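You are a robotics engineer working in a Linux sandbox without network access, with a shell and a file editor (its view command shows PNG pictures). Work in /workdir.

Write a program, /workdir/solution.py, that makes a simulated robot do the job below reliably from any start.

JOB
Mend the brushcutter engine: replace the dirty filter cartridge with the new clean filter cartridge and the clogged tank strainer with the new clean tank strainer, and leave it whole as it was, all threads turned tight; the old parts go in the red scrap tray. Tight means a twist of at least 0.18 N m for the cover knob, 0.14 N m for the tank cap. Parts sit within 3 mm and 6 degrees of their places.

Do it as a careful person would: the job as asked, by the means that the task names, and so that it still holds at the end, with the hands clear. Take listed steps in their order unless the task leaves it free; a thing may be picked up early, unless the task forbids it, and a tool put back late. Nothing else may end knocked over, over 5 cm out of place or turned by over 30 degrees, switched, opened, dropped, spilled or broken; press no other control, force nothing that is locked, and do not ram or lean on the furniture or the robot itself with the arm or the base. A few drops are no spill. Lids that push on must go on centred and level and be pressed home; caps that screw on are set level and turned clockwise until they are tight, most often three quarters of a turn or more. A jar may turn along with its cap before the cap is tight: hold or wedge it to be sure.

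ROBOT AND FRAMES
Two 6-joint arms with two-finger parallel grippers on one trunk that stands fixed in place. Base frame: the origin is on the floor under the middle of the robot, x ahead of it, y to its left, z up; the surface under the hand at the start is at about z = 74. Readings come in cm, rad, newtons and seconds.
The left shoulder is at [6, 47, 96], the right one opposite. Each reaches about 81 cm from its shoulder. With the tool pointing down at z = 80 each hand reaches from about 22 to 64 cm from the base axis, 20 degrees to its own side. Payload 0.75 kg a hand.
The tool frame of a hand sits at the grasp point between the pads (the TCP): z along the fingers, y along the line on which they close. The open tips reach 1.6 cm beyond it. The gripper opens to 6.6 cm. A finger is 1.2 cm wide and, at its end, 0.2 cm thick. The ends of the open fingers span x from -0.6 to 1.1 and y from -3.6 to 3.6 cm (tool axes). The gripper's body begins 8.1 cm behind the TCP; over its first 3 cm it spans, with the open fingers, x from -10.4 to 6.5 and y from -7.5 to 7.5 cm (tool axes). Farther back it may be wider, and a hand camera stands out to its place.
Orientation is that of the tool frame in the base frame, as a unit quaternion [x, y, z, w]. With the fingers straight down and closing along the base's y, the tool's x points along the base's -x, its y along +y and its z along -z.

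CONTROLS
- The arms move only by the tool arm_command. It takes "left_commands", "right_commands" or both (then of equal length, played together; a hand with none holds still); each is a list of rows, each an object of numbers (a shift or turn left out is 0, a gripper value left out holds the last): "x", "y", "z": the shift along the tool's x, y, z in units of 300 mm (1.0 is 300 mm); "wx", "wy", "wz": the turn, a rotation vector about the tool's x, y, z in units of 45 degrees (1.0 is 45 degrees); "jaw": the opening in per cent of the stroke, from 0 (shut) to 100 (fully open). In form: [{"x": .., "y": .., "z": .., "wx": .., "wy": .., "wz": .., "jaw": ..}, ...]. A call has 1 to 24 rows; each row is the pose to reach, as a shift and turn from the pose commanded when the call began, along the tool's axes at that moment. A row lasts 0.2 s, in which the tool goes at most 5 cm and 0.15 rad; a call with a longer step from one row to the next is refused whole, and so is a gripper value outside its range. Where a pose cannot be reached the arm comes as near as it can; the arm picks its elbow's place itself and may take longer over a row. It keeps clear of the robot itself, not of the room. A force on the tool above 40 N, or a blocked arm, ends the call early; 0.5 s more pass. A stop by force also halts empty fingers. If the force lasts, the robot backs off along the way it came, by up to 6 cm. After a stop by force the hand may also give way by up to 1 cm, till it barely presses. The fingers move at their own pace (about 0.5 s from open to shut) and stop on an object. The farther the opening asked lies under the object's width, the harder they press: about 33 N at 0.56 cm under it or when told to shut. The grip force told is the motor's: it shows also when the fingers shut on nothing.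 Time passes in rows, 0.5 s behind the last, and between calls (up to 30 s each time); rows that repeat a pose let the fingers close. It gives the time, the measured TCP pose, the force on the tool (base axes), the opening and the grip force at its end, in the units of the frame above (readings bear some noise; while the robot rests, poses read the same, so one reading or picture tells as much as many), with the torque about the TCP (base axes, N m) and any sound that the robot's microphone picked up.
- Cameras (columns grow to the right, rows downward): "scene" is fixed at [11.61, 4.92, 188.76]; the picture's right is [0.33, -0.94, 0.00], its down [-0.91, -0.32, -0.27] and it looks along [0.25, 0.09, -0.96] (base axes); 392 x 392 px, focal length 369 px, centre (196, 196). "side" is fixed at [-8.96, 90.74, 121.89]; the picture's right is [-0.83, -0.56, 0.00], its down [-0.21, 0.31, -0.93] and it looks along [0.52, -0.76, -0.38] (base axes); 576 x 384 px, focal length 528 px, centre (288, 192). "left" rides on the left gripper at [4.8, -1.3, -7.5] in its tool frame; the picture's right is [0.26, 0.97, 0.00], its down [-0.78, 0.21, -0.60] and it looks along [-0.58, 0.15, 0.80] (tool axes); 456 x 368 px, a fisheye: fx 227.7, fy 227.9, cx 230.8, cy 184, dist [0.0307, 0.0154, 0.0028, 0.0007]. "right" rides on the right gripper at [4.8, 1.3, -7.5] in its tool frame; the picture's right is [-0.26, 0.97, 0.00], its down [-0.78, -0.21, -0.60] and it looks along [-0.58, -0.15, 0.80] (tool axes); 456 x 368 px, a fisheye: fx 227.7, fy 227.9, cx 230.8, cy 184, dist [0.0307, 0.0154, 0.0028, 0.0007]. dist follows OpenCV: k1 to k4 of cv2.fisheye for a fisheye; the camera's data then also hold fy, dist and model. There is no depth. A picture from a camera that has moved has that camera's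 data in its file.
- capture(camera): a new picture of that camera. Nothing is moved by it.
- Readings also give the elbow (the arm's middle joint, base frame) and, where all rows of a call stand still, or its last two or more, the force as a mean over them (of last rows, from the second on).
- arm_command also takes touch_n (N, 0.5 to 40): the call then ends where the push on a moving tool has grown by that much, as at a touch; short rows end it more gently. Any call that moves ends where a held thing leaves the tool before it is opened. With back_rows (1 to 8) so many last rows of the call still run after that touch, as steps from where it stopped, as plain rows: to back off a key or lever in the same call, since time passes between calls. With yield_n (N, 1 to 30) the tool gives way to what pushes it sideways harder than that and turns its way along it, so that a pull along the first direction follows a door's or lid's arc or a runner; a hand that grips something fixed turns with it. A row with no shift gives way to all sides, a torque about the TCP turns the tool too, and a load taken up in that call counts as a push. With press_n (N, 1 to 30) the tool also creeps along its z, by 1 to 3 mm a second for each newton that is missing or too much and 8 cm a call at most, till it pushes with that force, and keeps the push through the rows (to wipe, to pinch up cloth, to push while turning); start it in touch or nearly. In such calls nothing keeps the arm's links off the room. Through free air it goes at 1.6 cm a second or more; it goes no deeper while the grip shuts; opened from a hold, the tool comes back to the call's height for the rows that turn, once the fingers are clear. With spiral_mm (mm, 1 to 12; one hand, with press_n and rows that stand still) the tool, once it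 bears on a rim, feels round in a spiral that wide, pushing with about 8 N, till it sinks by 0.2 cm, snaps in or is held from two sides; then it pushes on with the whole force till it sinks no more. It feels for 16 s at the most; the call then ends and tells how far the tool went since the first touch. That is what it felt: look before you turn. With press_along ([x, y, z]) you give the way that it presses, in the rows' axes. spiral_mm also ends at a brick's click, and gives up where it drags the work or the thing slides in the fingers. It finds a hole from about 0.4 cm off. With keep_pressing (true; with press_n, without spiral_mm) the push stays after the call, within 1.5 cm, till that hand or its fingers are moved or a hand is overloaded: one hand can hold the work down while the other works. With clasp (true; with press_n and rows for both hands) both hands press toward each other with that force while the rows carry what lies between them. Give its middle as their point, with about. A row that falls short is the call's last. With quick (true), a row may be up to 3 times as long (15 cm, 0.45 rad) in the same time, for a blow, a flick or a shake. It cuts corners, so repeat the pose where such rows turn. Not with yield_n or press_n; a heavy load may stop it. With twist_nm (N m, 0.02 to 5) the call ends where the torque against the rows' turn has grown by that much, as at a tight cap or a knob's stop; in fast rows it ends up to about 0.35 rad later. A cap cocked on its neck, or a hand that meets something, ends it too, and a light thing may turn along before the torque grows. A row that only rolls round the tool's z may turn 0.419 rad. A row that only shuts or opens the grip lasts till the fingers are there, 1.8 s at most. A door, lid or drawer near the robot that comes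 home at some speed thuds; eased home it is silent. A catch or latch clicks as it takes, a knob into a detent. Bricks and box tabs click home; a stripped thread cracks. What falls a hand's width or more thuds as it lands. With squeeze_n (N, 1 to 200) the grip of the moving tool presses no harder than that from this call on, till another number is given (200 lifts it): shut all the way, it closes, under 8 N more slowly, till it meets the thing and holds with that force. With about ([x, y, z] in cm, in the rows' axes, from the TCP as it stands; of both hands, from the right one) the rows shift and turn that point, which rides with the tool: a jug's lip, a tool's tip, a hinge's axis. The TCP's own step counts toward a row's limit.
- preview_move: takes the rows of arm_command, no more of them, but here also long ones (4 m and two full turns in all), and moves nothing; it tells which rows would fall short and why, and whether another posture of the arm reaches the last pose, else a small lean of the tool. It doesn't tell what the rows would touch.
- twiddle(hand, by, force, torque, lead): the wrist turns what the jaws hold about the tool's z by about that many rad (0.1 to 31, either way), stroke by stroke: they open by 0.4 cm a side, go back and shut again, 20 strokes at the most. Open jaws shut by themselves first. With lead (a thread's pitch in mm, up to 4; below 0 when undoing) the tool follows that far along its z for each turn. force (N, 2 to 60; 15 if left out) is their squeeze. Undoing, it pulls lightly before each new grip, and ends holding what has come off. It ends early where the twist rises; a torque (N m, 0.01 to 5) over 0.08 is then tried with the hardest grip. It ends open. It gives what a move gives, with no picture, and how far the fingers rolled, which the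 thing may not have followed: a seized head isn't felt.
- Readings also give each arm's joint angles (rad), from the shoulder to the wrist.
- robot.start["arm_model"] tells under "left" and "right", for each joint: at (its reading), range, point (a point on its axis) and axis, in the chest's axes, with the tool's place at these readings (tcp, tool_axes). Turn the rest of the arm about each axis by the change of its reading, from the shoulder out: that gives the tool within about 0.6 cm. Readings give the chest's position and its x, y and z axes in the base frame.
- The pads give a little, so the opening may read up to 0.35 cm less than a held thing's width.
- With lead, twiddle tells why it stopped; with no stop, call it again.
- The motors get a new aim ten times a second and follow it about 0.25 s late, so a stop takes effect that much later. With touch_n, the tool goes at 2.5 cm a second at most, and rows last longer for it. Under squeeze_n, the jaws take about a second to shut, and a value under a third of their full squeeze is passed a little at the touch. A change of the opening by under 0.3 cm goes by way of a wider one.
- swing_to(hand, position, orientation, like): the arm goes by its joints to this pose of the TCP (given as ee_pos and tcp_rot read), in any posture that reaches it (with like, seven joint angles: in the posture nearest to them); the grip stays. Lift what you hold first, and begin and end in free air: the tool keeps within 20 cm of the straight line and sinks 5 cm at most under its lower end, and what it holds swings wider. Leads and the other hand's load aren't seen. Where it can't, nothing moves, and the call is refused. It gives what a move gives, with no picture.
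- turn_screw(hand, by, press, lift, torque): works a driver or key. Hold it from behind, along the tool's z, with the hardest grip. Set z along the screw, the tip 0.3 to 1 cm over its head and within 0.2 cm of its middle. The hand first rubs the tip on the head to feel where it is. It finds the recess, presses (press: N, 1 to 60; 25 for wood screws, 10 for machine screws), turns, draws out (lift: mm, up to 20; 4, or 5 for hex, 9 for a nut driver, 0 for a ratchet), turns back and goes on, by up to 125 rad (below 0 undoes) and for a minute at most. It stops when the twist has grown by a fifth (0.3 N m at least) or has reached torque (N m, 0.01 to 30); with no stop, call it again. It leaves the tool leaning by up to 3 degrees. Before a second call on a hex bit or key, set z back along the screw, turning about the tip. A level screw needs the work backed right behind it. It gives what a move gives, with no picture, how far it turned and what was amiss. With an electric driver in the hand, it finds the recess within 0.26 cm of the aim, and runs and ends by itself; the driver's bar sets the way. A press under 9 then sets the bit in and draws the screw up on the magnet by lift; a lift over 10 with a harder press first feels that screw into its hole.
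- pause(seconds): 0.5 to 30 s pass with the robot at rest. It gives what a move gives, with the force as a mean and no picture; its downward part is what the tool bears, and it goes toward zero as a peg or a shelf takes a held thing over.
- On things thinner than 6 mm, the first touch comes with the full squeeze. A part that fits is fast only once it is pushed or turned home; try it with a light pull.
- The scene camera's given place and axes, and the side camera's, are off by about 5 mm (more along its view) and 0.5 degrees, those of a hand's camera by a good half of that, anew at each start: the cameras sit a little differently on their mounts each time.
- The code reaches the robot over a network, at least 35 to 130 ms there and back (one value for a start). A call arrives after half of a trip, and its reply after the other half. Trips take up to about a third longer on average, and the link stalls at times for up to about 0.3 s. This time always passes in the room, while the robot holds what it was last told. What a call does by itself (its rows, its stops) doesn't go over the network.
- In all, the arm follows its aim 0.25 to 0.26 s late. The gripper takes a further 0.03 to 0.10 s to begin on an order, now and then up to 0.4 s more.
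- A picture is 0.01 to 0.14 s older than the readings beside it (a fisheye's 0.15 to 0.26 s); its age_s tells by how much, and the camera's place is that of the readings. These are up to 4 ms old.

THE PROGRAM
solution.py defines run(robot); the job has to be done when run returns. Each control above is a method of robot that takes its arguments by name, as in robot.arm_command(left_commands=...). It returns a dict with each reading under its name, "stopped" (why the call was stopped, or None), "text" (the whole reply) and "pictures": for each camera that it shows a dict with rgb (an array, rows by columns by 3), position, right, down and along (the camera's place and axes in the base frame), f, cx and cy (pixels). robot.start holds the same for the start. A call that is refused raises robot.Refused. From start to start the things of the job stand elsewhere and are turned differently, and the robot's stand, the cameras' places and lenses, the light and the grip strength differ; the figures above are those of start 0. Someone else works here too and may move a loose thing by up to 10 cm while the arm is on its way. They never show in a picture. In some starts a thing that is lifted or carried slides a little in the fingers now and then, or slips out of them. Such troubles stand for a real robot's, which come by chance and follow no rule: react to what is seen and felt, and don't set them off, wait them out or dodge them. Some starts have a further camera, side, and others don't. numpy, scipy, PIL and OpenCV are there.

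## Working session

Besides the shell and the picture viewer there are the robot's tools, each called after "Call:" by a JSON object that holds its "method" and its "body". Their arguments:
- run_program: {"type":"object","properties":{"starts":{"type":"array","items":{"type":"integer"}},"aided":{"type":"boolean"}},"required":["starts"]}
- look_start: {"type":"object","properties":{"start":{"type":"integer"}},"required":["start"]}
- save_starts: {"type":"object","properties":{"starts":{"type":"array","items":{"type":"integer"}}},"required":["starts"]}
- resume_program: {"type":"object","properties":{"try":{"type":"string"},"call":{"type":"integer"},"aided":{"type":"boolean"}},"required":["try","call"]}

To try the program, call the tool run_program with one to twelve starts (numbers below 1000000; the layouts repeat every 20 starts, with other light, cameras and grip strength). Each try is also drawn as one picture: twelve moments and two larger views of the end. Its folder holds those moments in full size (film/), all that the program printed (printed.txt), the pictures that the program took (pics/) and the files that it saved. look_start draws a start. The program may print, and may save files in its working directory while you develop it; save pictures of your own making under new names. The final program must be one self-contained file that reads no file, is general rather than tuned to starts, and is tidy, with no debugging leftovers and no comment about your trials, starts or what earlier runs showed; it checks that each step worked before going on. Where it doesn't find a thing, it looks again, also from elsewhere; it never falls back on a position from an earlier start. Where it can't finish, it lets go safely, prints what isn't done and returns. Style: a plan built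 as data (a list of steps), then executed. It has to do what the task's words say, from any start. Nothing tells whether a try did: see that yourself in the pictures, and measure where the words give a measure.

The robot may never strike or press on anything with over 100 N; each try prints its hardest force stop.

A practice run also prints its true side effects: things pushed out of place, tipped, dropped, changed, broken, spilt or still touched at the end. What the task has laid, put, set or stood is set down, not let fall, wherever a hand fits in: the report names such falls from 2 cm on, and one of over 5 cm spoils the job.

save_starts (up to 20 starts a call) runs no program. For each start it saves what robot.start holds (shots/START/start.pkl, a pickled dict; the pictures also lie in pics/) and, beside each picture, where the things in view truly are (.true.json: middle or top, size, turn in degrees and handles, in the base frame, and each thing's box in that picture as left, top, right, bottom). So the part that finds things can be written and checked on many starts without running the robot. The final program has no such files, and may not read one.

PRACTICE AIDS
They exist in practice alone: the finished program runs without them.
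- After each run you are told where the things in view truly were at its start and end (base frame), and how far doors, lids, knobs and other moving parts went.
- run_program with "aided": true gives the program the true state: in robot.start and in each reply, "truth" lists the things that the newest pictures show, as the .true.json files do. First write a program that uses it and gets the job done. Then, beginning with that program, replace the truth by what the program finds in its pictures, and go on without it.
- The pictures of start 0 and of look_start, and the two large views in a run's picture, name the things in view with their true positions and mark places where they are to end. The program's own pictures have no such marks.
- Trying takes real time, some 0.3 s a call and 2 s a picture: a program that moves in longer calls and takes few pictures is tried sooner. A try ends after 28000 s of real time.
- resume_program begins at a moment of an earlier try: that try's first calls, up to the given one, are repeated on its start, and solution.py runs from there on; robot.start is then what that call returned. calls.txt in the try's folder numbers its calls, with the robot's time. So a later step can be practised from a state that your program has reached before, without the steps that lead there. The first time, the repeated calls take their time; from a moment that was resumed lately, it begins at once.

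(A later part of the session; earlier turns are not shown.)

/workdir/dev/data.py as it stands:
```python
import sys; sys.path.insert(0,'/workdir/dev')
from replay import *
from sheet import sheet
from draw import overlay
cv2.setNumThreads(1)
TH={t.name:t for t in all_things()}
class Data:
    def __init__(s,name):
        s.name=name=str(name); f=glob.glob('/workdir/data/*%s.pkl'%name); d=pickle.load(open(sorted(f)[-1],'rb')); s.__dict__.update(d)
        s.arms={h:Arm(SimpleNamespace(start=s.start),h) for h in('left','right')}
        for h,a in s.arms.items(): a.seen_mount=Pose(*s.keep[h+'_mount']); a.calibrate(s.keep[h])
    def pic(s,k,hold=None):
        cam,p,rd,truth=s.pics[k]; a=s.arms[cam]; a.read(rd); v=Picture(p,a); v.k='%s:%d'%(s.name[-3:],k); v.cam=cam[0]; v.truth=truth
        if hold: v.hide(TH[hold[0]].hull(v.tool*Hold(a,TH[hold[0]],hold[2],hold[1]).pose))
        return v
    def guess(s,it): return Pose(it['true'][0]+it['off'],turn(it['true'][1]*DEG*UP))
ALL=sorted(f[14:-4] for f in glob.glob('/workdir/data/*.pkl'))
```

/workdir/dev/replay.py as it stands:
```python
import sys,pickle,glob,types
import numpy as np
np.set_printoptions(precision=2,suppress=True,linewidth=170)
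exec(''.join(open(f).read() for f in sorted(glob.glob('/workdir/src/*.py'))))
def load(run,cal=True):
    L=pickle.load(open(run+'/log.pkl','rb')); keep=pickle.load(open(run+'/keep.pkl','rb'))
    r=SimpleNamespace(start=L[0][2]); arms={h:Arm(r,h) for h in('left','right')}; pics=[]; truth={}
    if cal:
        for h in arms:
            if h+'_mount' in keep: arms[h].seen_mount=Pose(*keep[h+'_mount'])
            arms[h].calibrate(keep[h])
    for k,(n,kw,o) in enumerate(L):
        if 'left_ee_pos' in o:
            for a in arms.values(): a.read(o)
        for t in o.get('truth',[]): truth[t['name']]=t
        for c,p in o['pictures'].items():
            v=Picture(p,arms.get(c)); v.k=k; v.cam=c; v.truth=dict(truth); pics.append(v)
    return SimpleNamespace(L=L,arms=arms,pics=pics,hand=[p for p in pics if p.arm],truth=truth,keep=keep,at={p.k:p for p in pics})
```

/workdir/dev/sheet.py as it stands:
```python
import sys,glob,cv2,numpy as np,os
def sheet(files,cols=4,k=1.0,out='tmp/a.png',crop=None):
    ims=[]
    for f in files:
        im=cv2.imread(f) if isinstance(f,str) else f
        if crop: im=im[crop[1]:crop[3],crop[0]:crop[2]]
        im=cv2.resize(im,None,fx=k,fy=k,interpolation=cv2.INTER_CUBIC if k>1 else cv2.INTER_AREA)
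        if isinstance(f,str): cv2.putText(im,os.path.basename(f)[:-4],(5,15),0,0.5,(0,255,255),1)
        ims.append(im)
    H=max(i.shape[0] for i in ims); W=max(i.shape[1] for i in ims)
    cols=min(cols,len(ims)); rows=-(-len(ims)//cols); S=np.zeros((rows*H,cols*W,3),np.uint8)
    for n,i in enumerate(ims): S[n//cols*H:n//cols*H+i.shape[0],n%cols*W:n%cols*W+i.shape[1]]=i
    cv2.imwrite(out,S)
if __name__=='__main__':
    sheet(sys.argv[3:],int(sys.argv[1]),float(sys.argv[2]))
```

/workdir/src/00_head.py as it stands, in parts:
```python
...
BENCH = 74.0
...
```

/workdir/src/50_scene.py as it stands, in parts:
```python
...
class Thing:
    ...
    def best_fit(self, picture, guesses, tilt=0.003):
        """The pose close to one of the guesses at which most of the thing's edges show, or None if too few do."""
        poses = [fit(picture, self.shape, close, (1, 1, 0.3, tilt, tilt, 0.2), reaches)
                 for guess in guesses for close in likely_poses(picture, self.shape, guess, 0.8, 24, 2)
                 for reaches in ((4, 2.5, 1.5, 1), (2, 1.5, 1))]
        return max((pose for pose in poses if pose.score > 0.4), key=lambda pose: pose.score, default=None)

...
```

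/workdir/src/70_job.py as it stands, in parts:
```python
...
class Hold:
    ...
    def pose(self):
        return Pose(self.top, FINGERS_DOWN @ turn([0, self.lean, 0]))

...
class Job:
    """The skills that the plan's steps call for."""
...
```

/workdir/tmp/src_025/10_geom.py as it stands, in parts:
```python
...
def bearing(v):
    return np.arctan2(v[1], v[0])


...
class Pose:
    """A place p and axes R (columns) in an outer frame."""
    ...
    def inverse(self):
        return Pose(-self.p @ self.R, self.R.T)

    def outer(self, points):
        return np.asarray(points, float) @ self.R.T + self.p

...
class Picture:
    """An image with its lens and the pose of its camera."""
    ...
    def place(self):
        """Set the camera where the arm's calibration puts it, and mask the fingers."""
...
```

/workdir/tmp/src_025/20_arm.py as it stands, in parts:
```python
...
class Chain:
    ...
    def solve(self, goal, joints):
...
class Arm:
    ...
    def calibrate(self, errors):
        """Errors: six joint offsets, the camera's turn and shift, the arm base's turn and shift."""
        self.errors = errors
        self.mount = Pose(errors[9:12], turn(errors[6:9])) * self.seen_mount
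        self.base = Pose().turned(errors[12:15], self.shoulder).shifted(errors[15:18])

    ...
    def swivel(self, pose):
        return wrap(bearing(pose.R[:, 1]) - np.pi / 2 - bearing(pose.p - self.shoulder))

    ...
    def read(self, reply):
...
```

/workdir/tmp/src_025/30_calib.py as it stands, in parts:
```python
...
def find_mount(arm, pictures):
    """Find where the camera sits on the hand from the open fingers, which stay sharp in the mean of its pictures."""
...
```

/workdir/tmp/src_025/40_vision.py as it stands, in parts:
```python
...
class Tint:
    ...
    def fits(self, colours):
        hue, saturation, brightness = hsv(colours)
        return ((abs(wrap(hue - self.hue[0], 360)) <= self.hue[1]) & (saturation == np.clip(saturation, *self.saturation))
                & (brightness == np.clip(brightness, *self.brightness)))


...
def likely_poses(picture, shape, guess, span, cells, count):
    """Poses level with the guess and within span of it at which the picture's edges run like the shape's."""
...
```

```bash
cd /workdir && ls runs/026_start240/pics | head -8; python - <<'E'
import sys,glob,re
sys.path.insert(0,'dev')
from sheet import sheet
def pics(run,t0,t1):
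    caps=[(int(l.split()[0]),float(l.split()[1])) for l in open(f'runs/{run}/calls.txt') if 'capture' in l]
    fs=sorted(f for f in glob.glob(f'runs/{run}/pics/*.png') if not f.split('/')[-1].startswith('000'))
    print(len(caps),len(fs))
    return [f for f,(k,t) in zip(fs,caps) if t0<=t<=t1]
a=pics('026_start240',640,760); print(a); sheet(a,4,0.7,'tmp/a.png')
b=pics('026_start242',1290,1365); print(b); sheet(b,4,0.7,'tmp/b.png')
E
```

```text
000_left.json
000_left.png
000_right.json
000_right.png
000_scene.json
000_scene.png
000_side.json
000_side.png
107 107
['runs/026_start240/pics/402_right.png', 'runs/026_start240/pics/406_right.png', 'runs/026_start240/pics/409_right.png', 'runs/026_start240/pics/433_right.png', 'runs/026_start240/pics/440_right.png', 'runs/026_start240/pics/451_right.png', 'runs/026_start240/pics/454_right.png', 'runs/026_start240/pics/458_right.png', 'runs/026_start240/pics/475_right.png']
122 122
['runs/026_start242/pics/764_right.png', 'runs/026_start242/pics/770_right.png', 'runs/026_start242/pics/777_right.png', 'runs/026_start242/pics/791_right.png', 'runs/026_start242/pics/798_left.png', 'runs/026_start242/pics/809_left.png']
```

View /workdir/tmp/a.png

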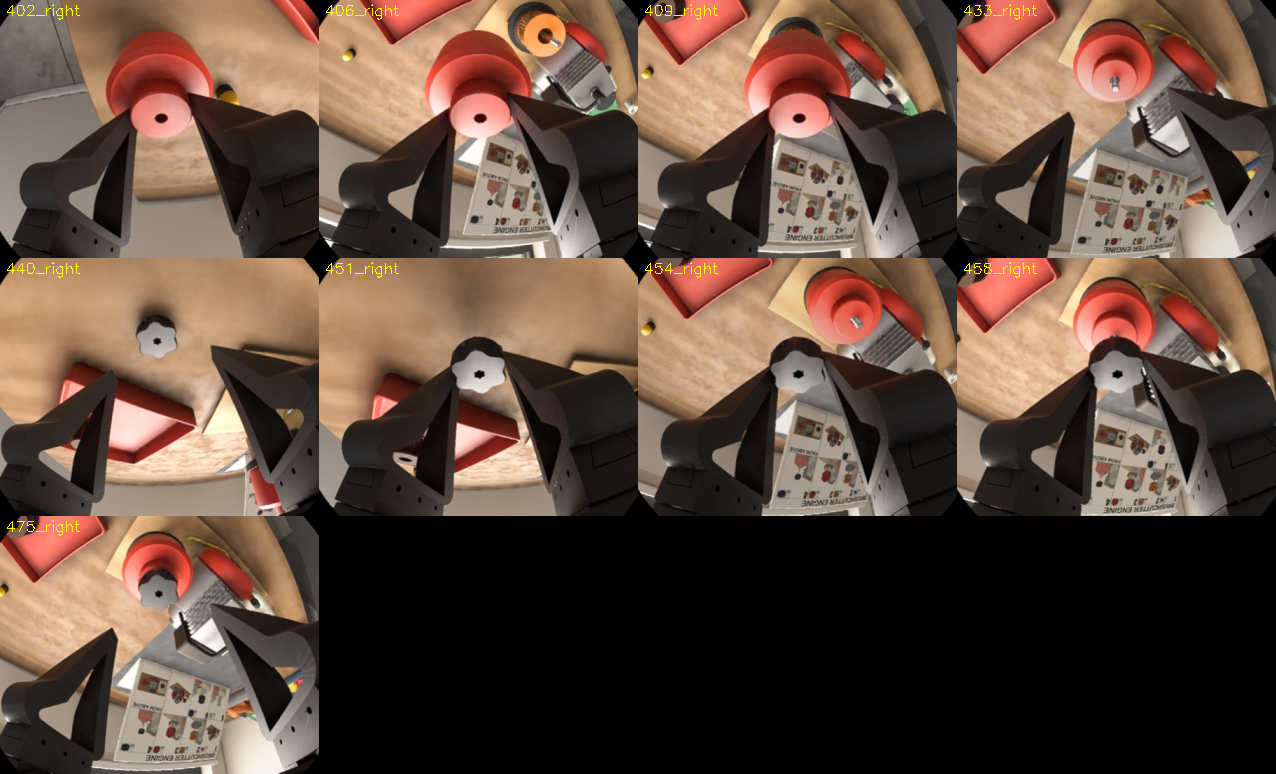

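View /workdir/tmp/b.png

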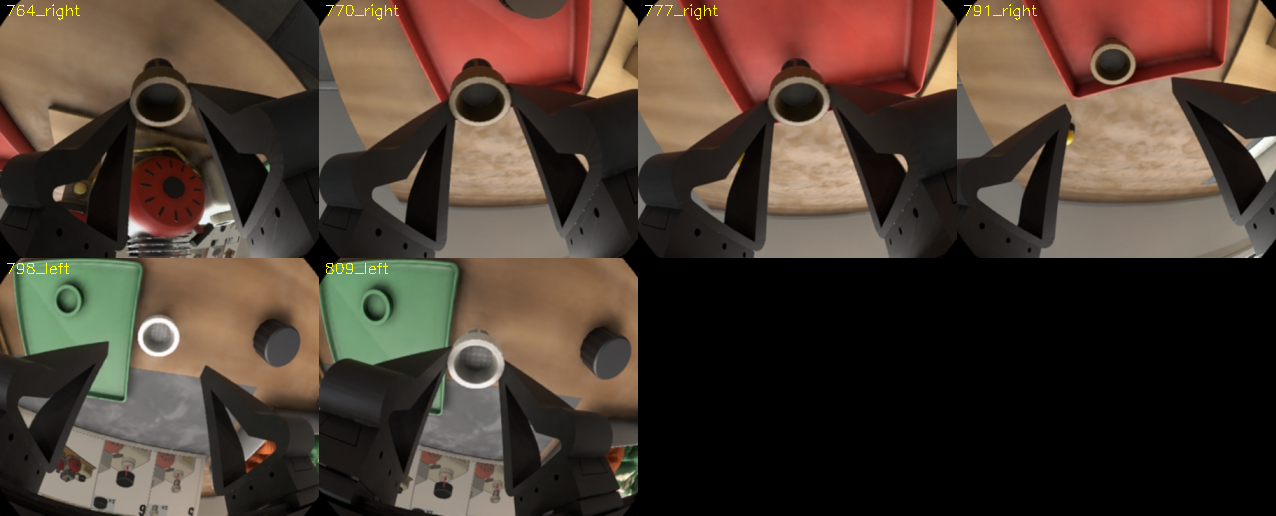

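```bash
cd /workdir && cat runs/026_start242/pics/770_right.json; echo; cat > dev/events.py <<'E'
import sys,glob,json,numpy as np
sys.path.insert(0,'dev')
from sheet import sheet
def listing(run):
    fs=sorted((f for f in glob.glob(f'runs/{run}/pics/*.png') if not f.split('/')[-1].startswith('000')),key=lambda f:int(f.split('/')[-1].split('_')[0]))
    return fs,[json.load(open(f[:-3]+'json')) for f in fs]
def surveys(run):
    fs,js=listing(run)
    num=[int(f.split('/')[-1].split('_')[0]) for f in fs]
    out=[];k=19
    z=[j['position'][2] for j in js]
    while k<len(fs)-15:
        P=np.array([j['position'] for j in js[k:k+16]])
        if (P[:,2]>100).all() and (np.linalg.norm(np.diff(P,axis=0),axis=1)>4).sum()>=14 and 'left' in fs[k] and num[k+15]-num[k]<85:
            out.append(k);k+=18
        else:k+=1
    return fs,out
if __name__=='__main__':
    ims=[]
    for run in sys.argv[1:]:
        fs,ks=surveys(run)
        print(run,[fs[k] for k in ks])
        for k in ks: ims+=fs[k-3:k+1]
    sheet(ims,4,0.7,'tmp/a.png')
E
python dev/events.py 026_start246 026_start251 026_start253 026_start245
```

```text
{"position": [47.61, -25.98, 90.46], "right": [-0.1744, 0.9832, 0.0537], "down": [0.6718, 0.0789, 0.7366], "along": [0.72, 0.1646, -0.6743], "f": 227.7, "cx": 230.8, "cy": 184.0, "fy": 227.9, "dist": [0.0307, 0.0154, 0.0028, 0.0007], "model": "fisheye", "age_s": 0.174}
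026_start246 ['runs/026_start246/pics/955_left.png']
026_start251 ['runs/026_start251/pics/408_left.png']
026_start253 ['runs/026_start253/pics/734_left.png']
026_start245 ['runs/026_start245/pics/588_left.png']
```

View /workdir/tmp/a.png

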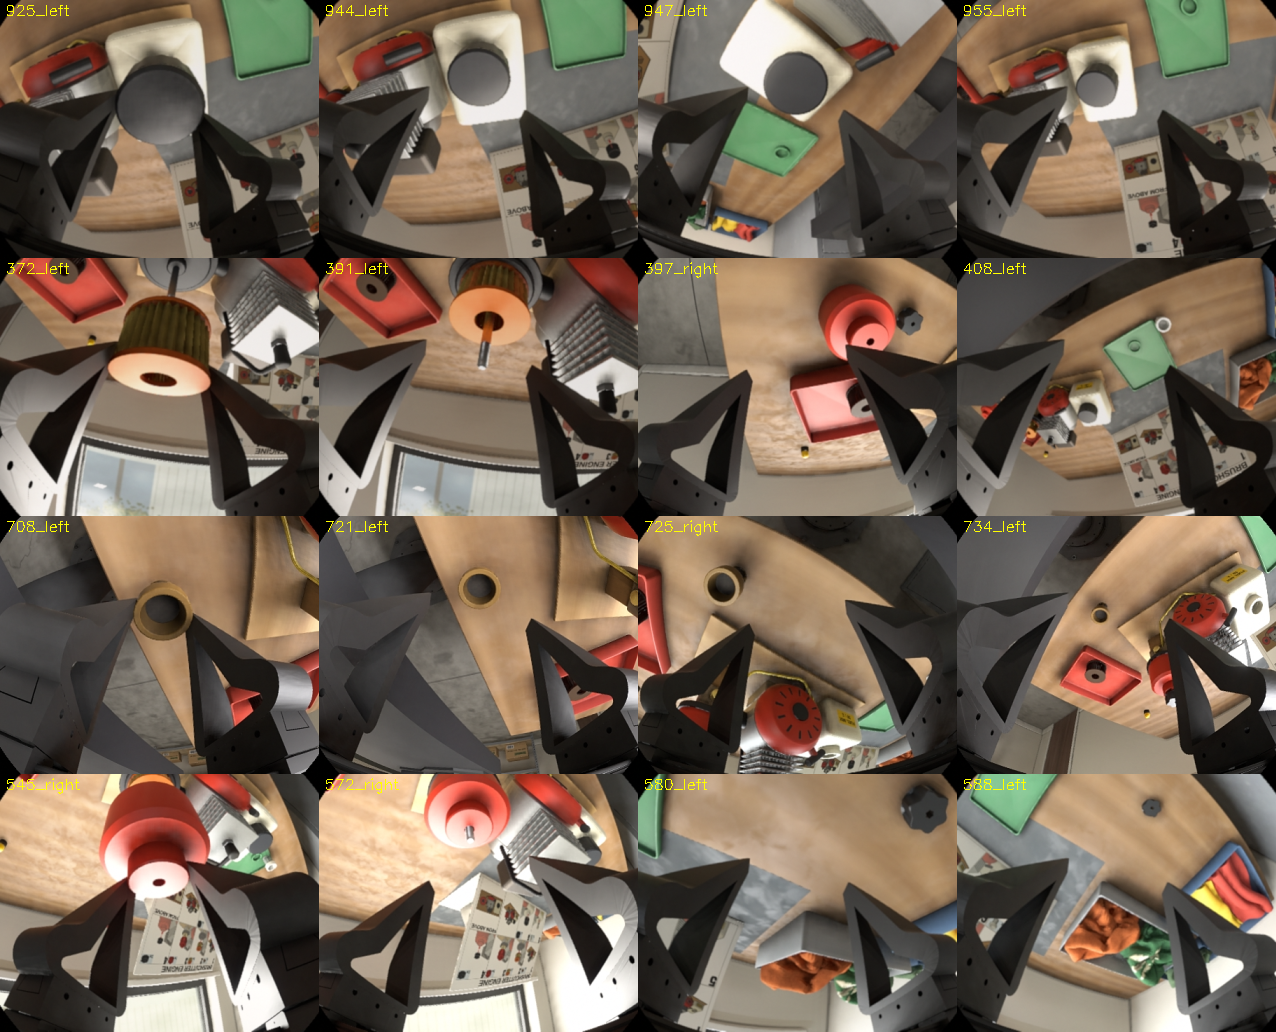

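```bash
cd /workdir && python dev/events.py 026_start255; cat dev/devlog.py | head -120; cat dev/trace.py | head -60
```

```text
026_start255 ['runs/026_start255/pics/472_left.png', 'runs/026_start255/pics/626_left.png', 'runs/026_start255/pics/722_left.png']

# ---- development harness
import pickle as _pk, time as _tm
np.set_printoptions(precision=2,suppress=True,linewidth=170)
_LOG=[]; TRUTH={}; _F=open('dev.txt','w'); NOW=[0,0]
def log(*a): print('[%d %.0fs]'%(len(_LOG)-1,NOW[0]),*[np.round(x,2) if isinstance(x,float) else x for x in a],file=_F,flush=True)
def tru(n):
    for k,t in TRUTH.items():
        if k.endswith(n) or k.startswith(n): return t
def T(n): return np.array(tru(n)['centre'],float)
def tr(n):
    t=tru(n); return (t['centre'],t['yaw'],t['tilt']) if t else None
class Spy:
    def __init__(s,r): s.r=r; s.start=r.start; s.Refused=r.Refused; s.note('start',{},r.start)
    def note(s,n,kw,o):
        _LOG.append((n,kw,o)); NOW[0]=o.get('t',NOW[0]); s.last=o
        for t in o.get('truth',[]): TRUTH[t['name']]=t
        extra={k:v for k,v in o.items() if v is not None and not k.startswith(('left','right','chest')) and k not in('text','truth','pictures','t','taken','arm_model')}
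        if extra: log('   !!',extra)
    def __getattr__(s,n):
        def f(**kw): o=getattr(s.r,n)(**kw); s.note(n,kw,o); return o
        return f
KEEP={}
_run=globals().get('run')
def run(robot):
    try: (globals().get('main') or _run)(Spy(robot))
    finally: _pk.dump(_LOG,open('log.pkl','wb')); _pk.dump(KEEP,open('keep.pkl','wb'))

# ---- development tracing
_TN={'cover knob':'cover knob','tank cap':'tank cap','clean cartridge':'clean filter cartridge','dirty cartridge':'dirty filter cartridge','clean strainer':'clean tank strainer','clogged strainer':'clogged tank strainer','scrap tray':'red scrap tray','filter cover':'filter cover'}
def _top(n):
    t=TRUTH.get(_TN.get(n))
    if t: return np.r_[t['centre'][:2],t['foot_top_z'][1]],t['tilt']
    e=TRUTH.get('brushcutter engine')
    if e and n in Scene.SEATS: return Pose([*e['centre'][:2],83.9],turn(e['yaw']*DEG*UP)).outer(Scene.SEATS[n]),e['tilt']
    return np.zeros(3),None
def _wrap(cls,name,after=None,before=None):
    f=getattr(cls,name)
    def g(*a,**k):
        if before: before(*a,**k)
        try: o=f(*a,**k)
        except Exception as e: log('   xx',name,type(e).__name__,str(e)[:90]); raise
        if after: after(o,*a,**k)
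        return o
    setattr(cls,name,g)
def _surveyed(o,j,attempt):
    if 'nsurvey' not in KEEP: KEEP['nsurvey']=len(_LOG)-1; KEEP['bare']=j.scene.bare; KEEP['clutter']=j.scene.clutter; KEEP['things']={n:(t.pose.p,t.pose.R) for n,t in j.scene.things.items()}
    for n,t in j.scene.things.items(): log('  at',n,t.place,t.pose.p,'err',t.pose.p-_top(n)[0])
_cal=calibrate
def calibrate(arms,pics):
    o=_cal(arms,pics); KEEP['spots']=o[0]; log('calibrated',len(o[0]),o[1]/DEG)
    for a in arms: KEEP[a.side]=a.errors; KEEP[a.side+'_mount']=(a.seen_mount.p,a.seen_mount.R)
    return o
_wrap(Job,'survey',_surveyed)
_wrap(Job,'perform',before=lambda j,v,n: log('STEP',v,n,tr('brushcutter')))
_wrap(Router,'first_leg',lambda l,r,part,*a: log(' leg',part.name,l.take.arm.side,'lean %.0f sw %.0f+-%.0f -> %.0f+-%.0f'%tuple(np.degrees([l.take.lean,l.take.swivel,l.take.swing,l.put.swivel,l.put.swing])),l.site.place,l.site.top))
_wrap(Job,'locate',lambda o,j,t,*a,**k: log('  saw',t.name,t.pose.p,'err',t.pose.p-_top(t.name)[0],'score',getattr(t.pose,'score',0.),'tilt',_top(t.name)[1]))
_wrap(Arm,'approach',lambda o,a,g,*r,**k: log('  approach',g.p,'off',a.pose.p-g.p,'deg',np.degrees(g.error_to(a.pose)[3:]).round(1),'F',a.force))
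_wrap(Arm,'lift',lambda o,a,*r,**k: log('  lift',o,a.pose.p,'F',a.force))
_wrap(Job,'pinch',lambda o,j,a,part,*r,**k: log('  pinch',a.opening,0,'top in tool',a.pose.inner(part.pose.p),'F',a.force))
_wrap(Job,'stroke',lambda o,j,a,part,ang,**k: log('  stroke %.0f undone %.0f'%(ang/DEG,part.thread.undone/DEG),'F',a.force,'tw',a.twist_about(part.pose.p),a.opening))
_wrap(Job,'wrench',lambda o,j,part,g: log('  wrench',o,g.arm.twist_about(part.pose.p),g.arm.torque,g.arm.force,'swivel %.0f'%((g.arm.swivel(g.arm.pose)-g.swivel)/DEG)))
_wrap(Job,'recover',before=lambda j: log('RECOVER'))
_wrap(Hold,'measure',lambda o,h,p: log('  hold',h.top,'lean %.1f'%(h.lean/DEG),'err',p.tool.outer(h.top)-_top(h.part.name)[0],'tilt %.1f'%((p.tool*h.pose).tilt/DEG),_top(h.part.name)[1],'UNSEEN' if h.top is h._t else ''),lambda h,p: setattr(h,'_t',h.top))
_LOW=[]
def _followed(o,a,path,**k):
    if _LOW: _LOW.append((len(path)>1,a.pose.p-_LOW[0].p,a.force[2]))
def _lowered(o,a,g,*r):
    d=unit((g.p-a.shoulder)*(1,1,0)); B=np.array([d,np.cross(UP,d),UP]); S=_LOW[1:]; _LOW.clear()
    log('  lower',o,*['%s%s F%.0f'%('RUB' if s[0] else '',B@s[1],s[2]) for k,s in enumerate(S) if k in(0,len(S)-1) or s[0] or S[k+1][0]])
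_wrap(Arm,'follow',_followed)
_wrap(Arm,'lower',_lowered,lambda a,g,*r: _LOW.__setitem__(slice(None),[g]))
```

View /workdir/tmp/a.png

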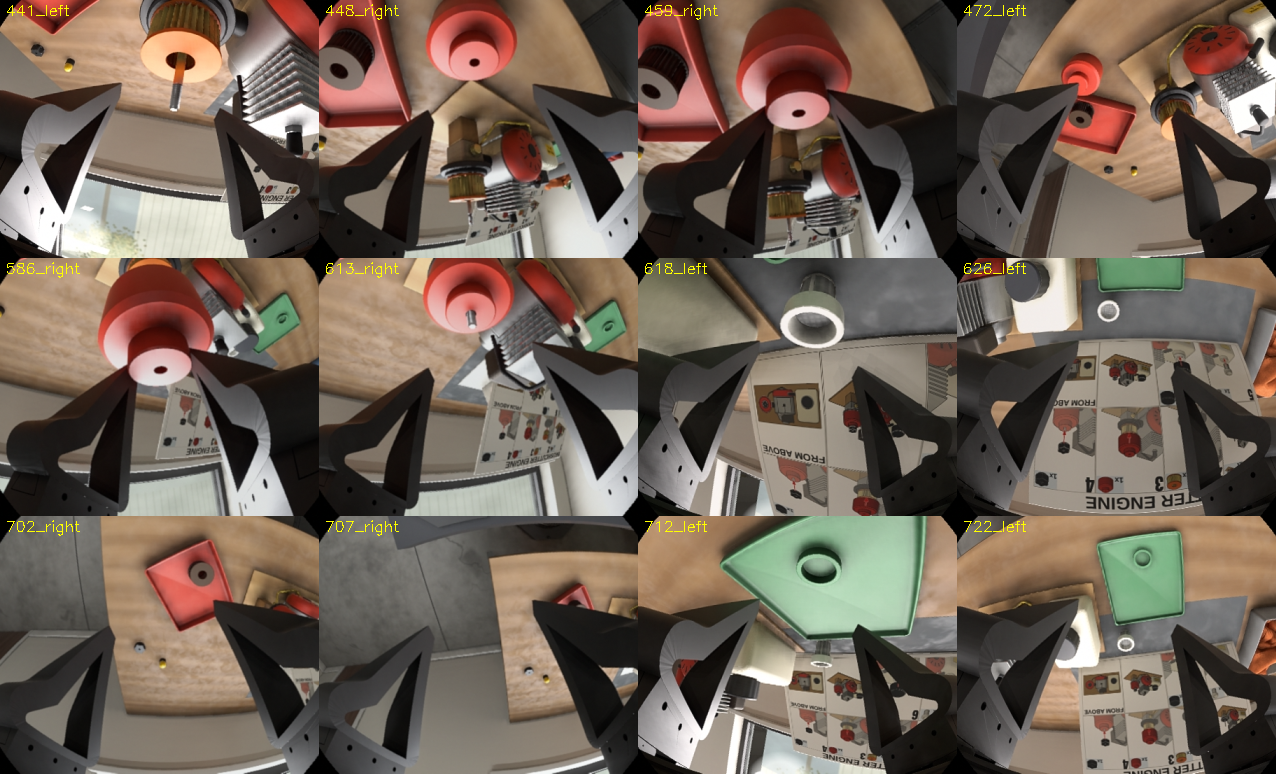

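Call:
{"method": "save_starts", "body": {"starts": [242,246,255,251,253,245]}}

```text
shots/242: start.pkl, pics/000_scene.true.json, pics/000_right.true.json, pics/000_left.true.json, pics/000_side.true.json
shots/246: start.pkl, pics/000_scene.true.json, pics/000_right.true.json, pics/000_left.true.json, pics/000_side.true.json
shots/255: start.pkl, pics/000_scene.true.json, pics/000_right.true.json, pics/000_left.true.json, pics/000_side.true.json
shots/251: start.pkl, pics/000_scene.true.json, pics/000_right.true.json, pics/000_left.true.json, pics/000_side.true.json
shots/253: start.pkl, pics/000_scene.true.json, pics/000_right.true.json, pics/000_left.true.json, pics/000_side.true.json
shots/245: start.pkl, pics/000_scene.true.json, pics/000_right.true.json, pics/000_left.true.json, pics/000_side.true.json
```

```bash
cd /workdir && ls dev tmp | head -100; cat dev/mkdata.py; cat dev/ed.py; ls runs | tr '\n' ' '
```

```text
dev:
askew.py
bench.py
bench2.py
bites.py
body.py
body2.py
calls.py
clean.py
common.py
cover.py
data.py
devlog.py
draw.py
drops.py
dyn.py
e1.py
e2.py
e3.py
e4.py
e5.py
e5b.py
e6.py
e7.py
e8.py
e9.py
ed.py
evalcal.py
evalscene.py
events.py
gripmap.py
kin0.py
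lib0.py
maps.py
margin.py
mkdata.py
mkresume.py
mock.py
openings.py
perch.py
prof.py
puts.py
recal.py
release.py
replay.py
seats.py
sfm.py
shares.py
sheet.py
slides.py
tints.py
trace.py
vis0.py

tmp:
a.png
all.py
all_left.png
all_right.png
all_scene.png
all_side.png
b.png
bench.pkl
dev.txt
e.py
final_026.py
fing.pkl
keep50.py
lay.py
lit.py
q.py
res.py
rows.pkl
src_010
src_011
src_012
src_013
src_020
src_021
src_025
src_old
t.py
t1.py
t2.py
t3.py
t4.py
t5.py
u.py
v.py
"""Collect the close looks of runs into data/<run>.pkl"""
import sys,re,os; sys.path.insert(0,'/workdir/dev')
from replay import *
TN={'cover knob':'cover knob','tank cap':'tank cap','clean cartridge':'clean filter cartridge','dirty cartridge':'dirty filter cartridge','clean strainer':'clean tank strainer','clogged strainer':'clogged tank strainer','scrap tray':'red scrap tray','filter cover':'filter cover'}
def top(truth,n):
    t=truth.get(TN.get(n))
    if t: return np.r_[t['centre'][:2],t['foot_top_z'][1]],t['yaw'],t['tilt']
    e=truth.get('brushcutter engine')
    if e and n in Scene.SEATS: return Pose([*e['centre'][:2],84.1 if n=='air box' else 83.7],turn(e['yaw']*DEG*UP)).outer(Scene.SEATS[n]),0,e['tilt']
vec=lambda s:np.array(s.split(),float)
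for run in sys.argv[1:]:
    L=pickle.load(open(run+'/log.pkl','rb')); keep=pickle.load(open(run+'/keep.pkl','rb')); truth={}; TT={}; last={}
    for k,(n,kw,o) in enumerate(L):
        for t in o.get('truth',[]): truth[t['name']]=t
        if 'left_ee_pos' in o: rd={a:b for a,b in o.items() if a.startswith(('left_','right_'))}
        if n=='capture': TT[k]=dict(truth); last[k]=rd
    items=[]; part=None; hold=None; off=np.zeros(3)
    for l in open(run+'/dev.txt'):
        m=re.match(r'\[(\d+) ',l)
        if not m: continue
        k=int(m[1])
        if m:=re.search(r' leg (\w+ \w+) ',l): part=m[1]
        if m:=re.search(r'hold \[(.*?)\] lean (\S+)',l): hold=(k,part,vec(m[1]),float(m[2])*DEG); items.append(dict(k=k,kind='hold',name=part,hold=hold[1:],true=top(TT[k],part),off=off))
        m=re.search(r'saw (\w+ \w+) \[(.*?)\] err \[(.*?)\]',l); f=re.search(r'xx locate Failed the (\w+ \w+) ',l)
        if (m or f) and k in TT:
            name=(m or f)[1]
            if m and abs(vec(m[3])).max()<1 and name not in('scrap tray',): off=vec(m[3])*(1,1,0)
            items.append(dict(k=k,kind='saw' if m else 'miss',name=name,hold=hold[1:] if hold and hold[0]==k else None,true=top(TT[k],name),off=off,seen=vec(m[2]) if m else None))
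    start={a:b for a,b in L[0][2].items()}
    pickle.dump(dict(start=start,keep=keep,items=items,pics={k:(L[k][1]['camera'],L[k][2]['pictures'][L[k][1]['camera']],last[k],TT[k]) for k in TT}),open('data/%s.pkl'%os.path.basename(run),'wb'))
def sub(f,a,b):
    import glob
    f,=glob.glob('/workdir/src/%s*'%f); s=open(f).read(); assert s.count(a)==1,(f,a,s.count(a)); open(f,'w').write(s.replace(a,b))
def span(f,a,z,b):
    import glob
    f,=glob.glob('/workdir/src/%s*'%f); s=open(f).read(); assert s.count(a)==1,(f,a,s.count(a)); i=s.index(a); j=s.index(z,i+1) if z else len(s); open(f,'w').write(s[:i]+b+s[j:])
002_start0 003_start0 003_start1 003_start2 003_start8 004_start0 005_start0 005_start4 006_start0 006_start12 006_start17 006_start3 006_start4 006_start7 006_start8 006_start9 007_start0 007_start4 007_start9 008_start0 008_start4 008_start9 009_start0 009_start1 009_start2 009_start3 009_start6 009_start9 010_start100 010_start102 010_start105 010_start108 010_start109 010_start110 010_start113 010_start114 010_start115 010_start117 010_start118 010_start119 011_start120 011_start121 011_start123 011_start124 011_start126 011_start127 011_start128 011_start131 011_start132 011_start134 011_start135 011_start136 012_start142 012_start144 012_start145 012_start147 012_start148 012_start149 012_start150 012_start152 012_start153 012_start157 012_start158 012_start159 013_start160 013_start161 013_start162 013_start163 013_start166 013_start167 013_start170 013_start171 013_start173 013_start175 013_start176 013_start177 014_start100 014_start102 014_start104 014_start105 014_start107 014_start108 014_start109 014_start114 014_start117 014_start171 014_start173 014_start176 015_start173 016_start173 017_start173 018_start173 019_start173 020_start184 020_start185 020_start188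 020_start189 020_start190 020_start192 020_start193 020_start194 020_start196 020_start197 020_start198 020_start199 021_start200 021_start201 021_start202 021_start203 021_start206 021_start207 021_start208 021_start211 021_start213 021_start215 021_start216 021_start217 022_start200 023_start201 024_start200 025_start220 025_start221 025_start224 025_start225 025_start227 025_start228 025_start229 025_start230 025_start232 025_start234 025_start238 025_start239 026_start240 026_start241 026_start242 026_start243 026_start244 026_start245 026_start246 026_start251 026_start253 026_start255 026_start256 026_start257 
```

```bash
cd /workdir && cat dev/replay.py | head -40; cat dev/bench.py | head -60; ls data | tr '\n' ' '; cat > dev/offline.py <<'E'
"""Rebuild the calibrated pictures of an unaided run from its pics/ folder."""
import sys,glob,json,pickle,os
sys.path.insert(0,'/workdir/dev')
exec(''.join(open(f).read() for f in sorted(glob.glob('/workdir/src/*.py'))))
np.set_printoptions(precision=2,suppress=True,linewidth=170)
def load(run):
    n=run.split('start')[1]
    job=Job(SimpleNamespace(start=pickle.load(open(f'/workdir/shots/{n}/start.pkl','rb'))))
    arms={a.side:a for a in job.arms}; P={}
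    for f in sorted(glob.glob(f'/workdir/runs/{run}/pics/*.png'),key=lambda f:int(os.path.basename(f).split('_')[0])):
        k,side=os.path.basename(f)[:-4].split('_'); k=int(k)
        if k==0: continue
        d=json.load(open(f[:-3]+'json')); d['rgb']=cv2.imread(f)[...,::-1]; arm=arms[side]
        tool=Picture(d).told*arm.told_mount.inverse(); hand=arm.chain.axes[0,2]
        arm.joints=arm.chain.solve(tool,np.array([hand*bearing(tool.p-arm.shoulder),.5,1.4,0,1.2,-hand*arm.swivel(tool)]))
        P[k]=Picture(d,arm)
    first=list(P.values())[:18]; job.pictures+=first; cache=f'/workdir/tmp/cal_{run}.pkl'
    if os.path.exists(cache):
        for a,(e,p,R) in zip(job.arms,pickle.load(open(cache,'rb'))): a.seen_mount=Pose(p,R); a.calibrate(e)
    else:
        for arm in job.arms: find_mount(arm,[p for p in job.pictures if p.arm is arm])
        calibrate(job.arms,job.pictures)
        pickle.dump([(a.errors,a.seen_mount.p,a.seen_mount.R) for a in job.arms],open(cache,'wb'))
    for p in P.values(): p.place()
    return job,P
E
cat > tmp/t.py <<'E'
exec(open('/workdir/dev/offline.py').read())
job,P=load('026_start255'); knob=job.scene.things['cover knob']
ks=list(P)
for a,b in((472,562),(626,707),(722,805)):
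    print('survey',a,b)
    for k in [k for k in ks if a<=k<=b]:
        picture=P[k]; self=knob; level=knob.height+.2
        def likely(pose):
            colours, seen = picture.colours(pose.outer(self.shape.face))
            return (seen.any() and self.tint.fits(colours[seen]).mean() > self.tint.share)
        rough = likely_poses(picture, self.shape, Pose([*picture.tool.p[:2], BENCH + level]), 28, 12, 30)
        fs=[(i,self.best_fit(picture,[r])) for i,r in enumerate(filter(likely,rough))]
        print(k,picture.arm.side,picture.pose.p,*['#%d %s %.2f'%(i,p.p,p.score) for i,p in fs if p])
E
python tmp/t.py
```

```text
import sys,pickle,glob,types
import numpy as np
np.set_printoptions(precision=2,suppress=True,linewidth=170)
exec(''.join(open(f).read() for f in sorted(glob.glob('/workdir/src/*.py'))))
def load(run,cal=True):
    L=pickle.load(open(run+'/log.pkl','rb')); keep=pickle.load(open(run+'/keep.pkl','rb'))
    r=SimpleNamespace(start=L[0][2]); arms={h:Arm(r,h) for h in('left','right')}; pics=[]; truth={}
    if cal:
        for h in arms:
            if h+'_mount' in keep: arms[h].seen_mount=Pose(*keep[h+'_mount'])
            arms[h].calibrate(keep[h])
    for k,(n,kw,o) in enumerate(L):
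        if 'left_ee_pos' in o:
            for a in arms.values(): a.read(o)
        for t in o.get('truth',[]): truth[t['name']]=t
        for c,p in o['pictures'].items():
            v=Picture(p,arms.get(c)); v.k=k; v.cam=c; v.truth=dict(truth); pics.append(v)
    return SimpleNamespace(L=L,arms=arms,pics=pics,hand=[p for p in pics if p.arm],truth=truth,keep=keep,at={p.k:p for p in pics})
import sys,time; sys.path.insert(0,'/workdir/dev')
from data import *
from multiprocessing import Pool
def job(n):
    d=Data(n); rng=np.random.default_rng(0); out=[]; cnt={}; prev=None
    for it in d.items:
        t=TH[it['name']]
        if not any(a in t.name for a in NAMES) or it['true'] is None: continue
        if it['kind']=='hold':
            if 'h' not in MODE: continue
            p=d.pic(it['k']); h=Hold(p.arm,t,it['hold'][2]+rng.normal()*.03,it['hold'][1]+rng.normal(size=3)*(.2,.03,.2)); c=time.process_time(); t0=h.top; h.measure(p); sc=h.top is not t0; po=p.tool*h.pose if sc else None; fp=0
        else:
            if 's' not in MODE or it['true'][2]>5: continue
            cnt[t.name]=cnt.get(t.name,0)+1
            if cnt[t.name]>8 and cnt[t.name]%4 and it['kind']=='saw': continue
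            p=d.pic(it['k'],it['hold']); g=d.guess(it)
            if p.colours(g.outer(t.shape.points))[1].mean()<.3: continue
            c=time.process_time(); po=t.seen_near(p,g.shifted(rng.normal(size=3)*(.3,.3,.15))); sc=po.score if po else 0
            a=rng.uniform(0,7); f=t.seen_near(p,g.shifted((t.shape.radius+4)*np.array([np.cos(a),np.sin(a),0]))) if 'f' in MODE else None; fp=f.score if f else 0
        tp=it['true'][0]; where='seat' if tp[2]>82 and length((tp-d.keep['things'][t.seat][0])[:2])<4 else 'else' if t.seat else 'else'
        r=unit((tp-p.arm.shoulder)*(1,1,0)); B=np.array([r,np.cross(UP,r),UP])
        out.append(dict(id=p.k,run=n,arm=p.cam,name=t.name,seat=t.seat,held=it['kind']=='hold',where=where,score=sc,fp=fp,err=B@(po.p-tp) if po else None,off=B@it['off'],dt=(po.tilt/DEG-it['true'][2]) if po else 0,cpu=time.process_time()-c))
    for o in out:
        same=[q['err'] for q in out if q['err'] is not None and q['where']=='seat' and (q['arm'],q['seat'])==(o['arm'],o['seat']) and not q['held']]
        o['rel']=None if o['err'] is None else o['err']-(np.median(same,0) if o['where']=='seat' and len(same)>2 else o['off'])
    return out
MODE=sys.argv[1]; NAMES=sys.argv[2].split(',') if len(sys.argv)>2 else ['']
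if __name__=='__main__':
    O=sum(Pool(2).map(job,[a for a in ALL if len(sys.argv)<4 or a.startswith(sys.argv[3])]),[]); pickle.dump(O,open('tmp/bench.pkl','wb'))
    for key in sorted({(o['held'],o['name'],o['where']) for o in O}):
        G=[o for o in O if (o['held'],o['name'],o['where'])==key]; F=[o for o in G if o['rel'] is not None]
        if not F: print(key,'none of',len(G)); continue
        E=np.array([o['rel'] for o in F]); S=[o['score'] for o in F]; w=F[length(E[:,:2]).argmax()]
        print('H' if key[0] else ' ','%-16s'%key[1],key[2],'%3d'%len(G),'bias',E.mean(0),'sd',E.std(0),'worst %s %.2f'%(w['id'],length(w['rel'][:2])),'score %.2f/%.2f'%(min(S),np.median(S)),*(['dtilt %.1f/%.1f'%(np.std([o['dt'] for o in F]),max(abs(o['dt']) for o in F))] if key[0] else []),'cpu %.1f'%np.mean([o['cpu'] for o in G]),[o['id'] for o in G if o['rel'] is None][:5] or '',[(o['id'],round(float(o['fp']),2)) for o in G if o['fp']][:4] or '')
010_start100.pkl 010_start102.pkl 010_start105.pkl 010_start108.pkl 010_start109.pkl 010_start110.pkl 010_start113.pkl 010_start114.pkl 010_start115.pkl 010_start117.pkl 010_start118.pkl 010_start119.pkl 011_start120.pkl 011_start121.pkl 011_start123.pkl 011_start124.pkl 011_start126.pkl 011_start127.pkl 011_start128.pkl 011_start131.pkl 011_start132.pkl 011_start134.pkl 011_start135.pkl 011_start136.pkl 014_start100.pkl 014_start102.pkl 014_start104.pkl 014_start105.pkl 014_start107.pkl 014_start108.pkl 014_start109.pkl 014_start114.pkl 014_start117.pkl 014_start171.pkl 014_start173.pkl 014_start176.pkl 020_start185.pkl 020_start190.pkl 021_start200.pkl 021_start201.pkl 021_start203.pkl 021_start208.pkl 021_start213.pkl 021_start216.pkl survey 472 562
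472 left [ 31.02   2.74 103.  ] #0 [54.38 14.98 75.97] 0.44 #4 [53.68  7.13 75.98] 0.44 #6 [53.71  7.18 75.93] 0.45 #8 [58.72 14.   76.03] 0.41 #11 [54.32 14.96 76.01] 0.45 #12 [58.7  14.01 76.04] 0.41
475 left [ 24.45   6.5  104.54]
478 left [ 24.2   -0.93 103.36]
481 left [ 20.01  37.23 114.47] #0 [38.42 33.93 75.92] 0.41 #1 [38.47 33.94 75.98] 0.44 #17 [38.49 33.97 75.97] 0.43
486 left [ 40.37  31.96 108.57]
489 left [ 40.3   37.6  108.45] #0 [56.02 27.31 75.95] 0.51 #1 [56.02 27.27 76.02] 0.45 #6 [65.54 40.81 75.93] 0.41 #10 [46.04 17.98 76.  ] 0.40
492 left [ 32.75  22.26 103.2 ] #0 [55.97 28.48 76.1 ] 0.42 #7 [49.04 21.87 75.99] 0.45
499 left [ 20.61  28.5  114.69] #0 [38.48 33.89 75.92] 0.50 #1 [38.48 33.89 75.92] 0.50 #2 [48.29 12.77 76.01] 0.45 #7 [49.1  21.14 76.01] 0.52
503 left [ 34.21  10.85 104.91]
507 left [ 32.78  27.71 106.53] #1 [56.71 28.2  75.98] 0.44 #2 [56.71 28.2  75.98] 0.44 #3 [38.59 33.78 75.96] 0.52 #4 [38.59 33.78 75.96] 0.52 #16 [48.47 21.11 76.02] 0.42
512 left [ 41.68  37.74 106.56] #0 [56.02 27.16 75.96] 0.44 #1 [65.55 40.83 75.95] 0.43 #16 [65.55 40.83 75.95] 0.43 #20 [65.5  40.8  76.02] 0.42 #22 [65.5  40.79 76.03] 0.41
518 left [ 38.99  53.29 108.59]
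522 left [ 21.53  48.2  114.36] #0 [38.5  33.99 76.02] 0.42
526 right [ 31.57  -5.21 103.84] #4 [60.33 10.2  75.95] 0.40 #11 [60.4  10.25 76.02] 0.41
529 right [ 24.67  -1.1  103.82]
533 right [ 25.1   -9.37 104.01]
539 right [ 27.64 -23.78 116.21]
542 right [ 29.68  -4.88 107.22]
545 right [ 37.35 -11.9  107.14]
548 right [ 35.86  -6.59 102.27]
551 right [ 22.52  -4.02 111.58]
554 right [ 40.87 -14.52 107.12]
557 right [ 34.9  -29.62 111.97] #0 [ 63.3  -35.06  75.94] 0.67 #1 [ 63.31 -35.06  75.93] 0.68 #2 [ 63.31 -35.06  75.94] 0.67
561 right [ 21.07 -44.34 114.1 ]
survey 626 707
626 left [ 49.87  30.1  104.57]
629 left [ 42.19  34.15 104.48] #0 [55.98 27.59 75.99] 0.45
632 left [ 42.32  26.32 104.65] #0 [55.81 27.78 75.99] 0.41
637 left [ 19.99  37.58 114.39] #0 [38.42 33.99 76.  ] 0.45 #1 [38.41 34.04 75.97] 0.43
642 left [ 40.47  31.69 108.58] #0 [55.7  27.37 76.01] 0.47 #1 [55.75 27.32 76.05] 0.48 #8 [57.93 18.66 76.  ] 0.45
645 left [ 40.28  37.56 108.56] #0 [55.69 26.78 76.01] 0.44 #3 [65.56 40.86 75.95] 0.41 #6 [46.09 18.01 76.01] 0.45
648 left [ 32.68  22.23 103.13] #8 [49.1  21.85 75.96] 0.49
654 left [ 20.74  28.67 114.69] #0 [38.39 33.88 75.93] 0.46 #1 [38.4  33.88 75.95] 0.49 #6 [50.17 21.05 76.01] 0.44
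660 left [ 34.12  10.92 104.81]
666 left [ 32.73  27.82 106.63] #1 [38.61 33.75 75.94] 0.50 #15 [48.46 21.04 76.01] 0.42
669 left [ 41.69  37.68 106.57] #0 [56.03 27.11 75.97] 0.52
675 left [ 39.04  53.06 108.5 ]
679 left [ 21.42  48.21 114.52] #0 [38.51 34.05 75.97] 0.43 #1 [38.51 34.05 75.97] 0.43
684 right [ 27.73 -23.72 115.89]
687 right [ 29.92  -4.82 107.03]
690 right [ 37.23 -12.05 107.01]
693 right [ 35.94  -6.6  102.29]
696 right [ 22.28  -3.91 111.64]
699 right [ 40.88 -14.5  107.01]
702 right [ 35.08 -29.54 112.04] #0 [ 63.28 -35.06  75.95] 0.73 #1 [ 63.28 -35.05  75.94] 0.68 #2 [ 63.28 -35.06  75.95] 0.73
707 right [ 20.98 -44.44 114.14]
survey 722 805
722 left [ 34.82  30.48 104.57] #0 [56.62 27.66 75.99] 0.45 #1 [56.65 27.64 75.97] 0.45 #2 [56.65 27.64 75.97] 0.45 #3 [38.61 33.8  76.02] 0.48
725 left [ 27.31  34.73 104.53] #1 [38.49 33.96 75.96] 0.42 #2 [38.49 33.94 75.97] 0.41
731 left [ 27.56  27.19 104.59] #1 [38.58 33.83 75.85] 0.43 #2 [56.45 27.93 76.05] 0.44 #3 [56.56 27.74 76.03] 0.44 #11 [56.48 27.81 76.06] 0.45
737 left [ 22.98  31.37 114.65] #0 [38.44 33.86 75.93] 0.52 #1 [38.44 33.9  75.95] 0.49 #15 [56.17 27.5  76.03] 0.52
740 left [ 42.28  25.37 108.64] #0 [55.47 28.25 75.94] 0.40
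743 left [ 43.27  30.89 108.55] #0 [55.56 28.01 76.05] 0.41 #1 [55.55 28.03 76.03] 0.45 #7 [43.77 12.23 75.99] 0.40
746 left [ 35.33  16.06 103.09] #2 [56.15 28.73 76.04] 0.41 #4 [63.37 -1.9  76.12] 0.46 #7 [63.45 -1.95 76.05] 0.46 #8 [63.47 -1.95 76.02] 0.49 #10 [63.47 -1.95 76.02] 0.47 #11 [63.47 -1.95 76.02] 0.47 #14 [63.54 -2.01 75.96] 0.45 #21 [53.52  6.68 75.87] 0.44
752 left [ 23.41  22.14 114.7 ] #0 [38.49 33.78 75.98] 0.44 #1 [38.49 33.78 75.98] 0.44
755 left [ 36.65   4.72 104.89]
759 left [ 35.17  21.6  106.59] #0 [56.57 28.44 75.92] 0.43 #16 [58.63 12.71 76.03] 0.44
765 left [ 43.84  31.51 106.53] #0 [55.32 27.54 75.93] 0.42 #1 [55.34 27.57 75.87] 0.44 #6 [45.06 19.37 76.03] 0.51
768 left [ 41.38  47.41 108.45] #1 [65.42 39.93 75.94] 0.43 #12 [65.44 39.93 75.93] 0.42
774 left [ 23.32  42.96 114.44] #0 [38.45 33.93 76.  ] 0.71
777 right [ 29.96 -29.41 116.26]
781 right [ 32.59 -11.04 107.15]
784 right [ 39.2  -18.75 107.19]
787 right [ 38.02 -12.64 102.27]
790 right [ 24.94  -9.41 112.18]
793 right [ 42.58 -20.77 107.27] #0 [ 63.34 -35.02  75.83] 0.77 #1 [ 63.3  -35.    75.88] 0.79 #2 [ 63.31 -35.    75.87] 0.72 #3 [ 63.31 -35.    75.87] 0.77
798 right [ 37.45 -35.26 112.04] #0 [ 63.33 -35.06  75.85] 0.79 #1 [ 63.31 -35.07  75.88] 0.76
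802 right [ 23.86 -49.86 114.3 ]
```

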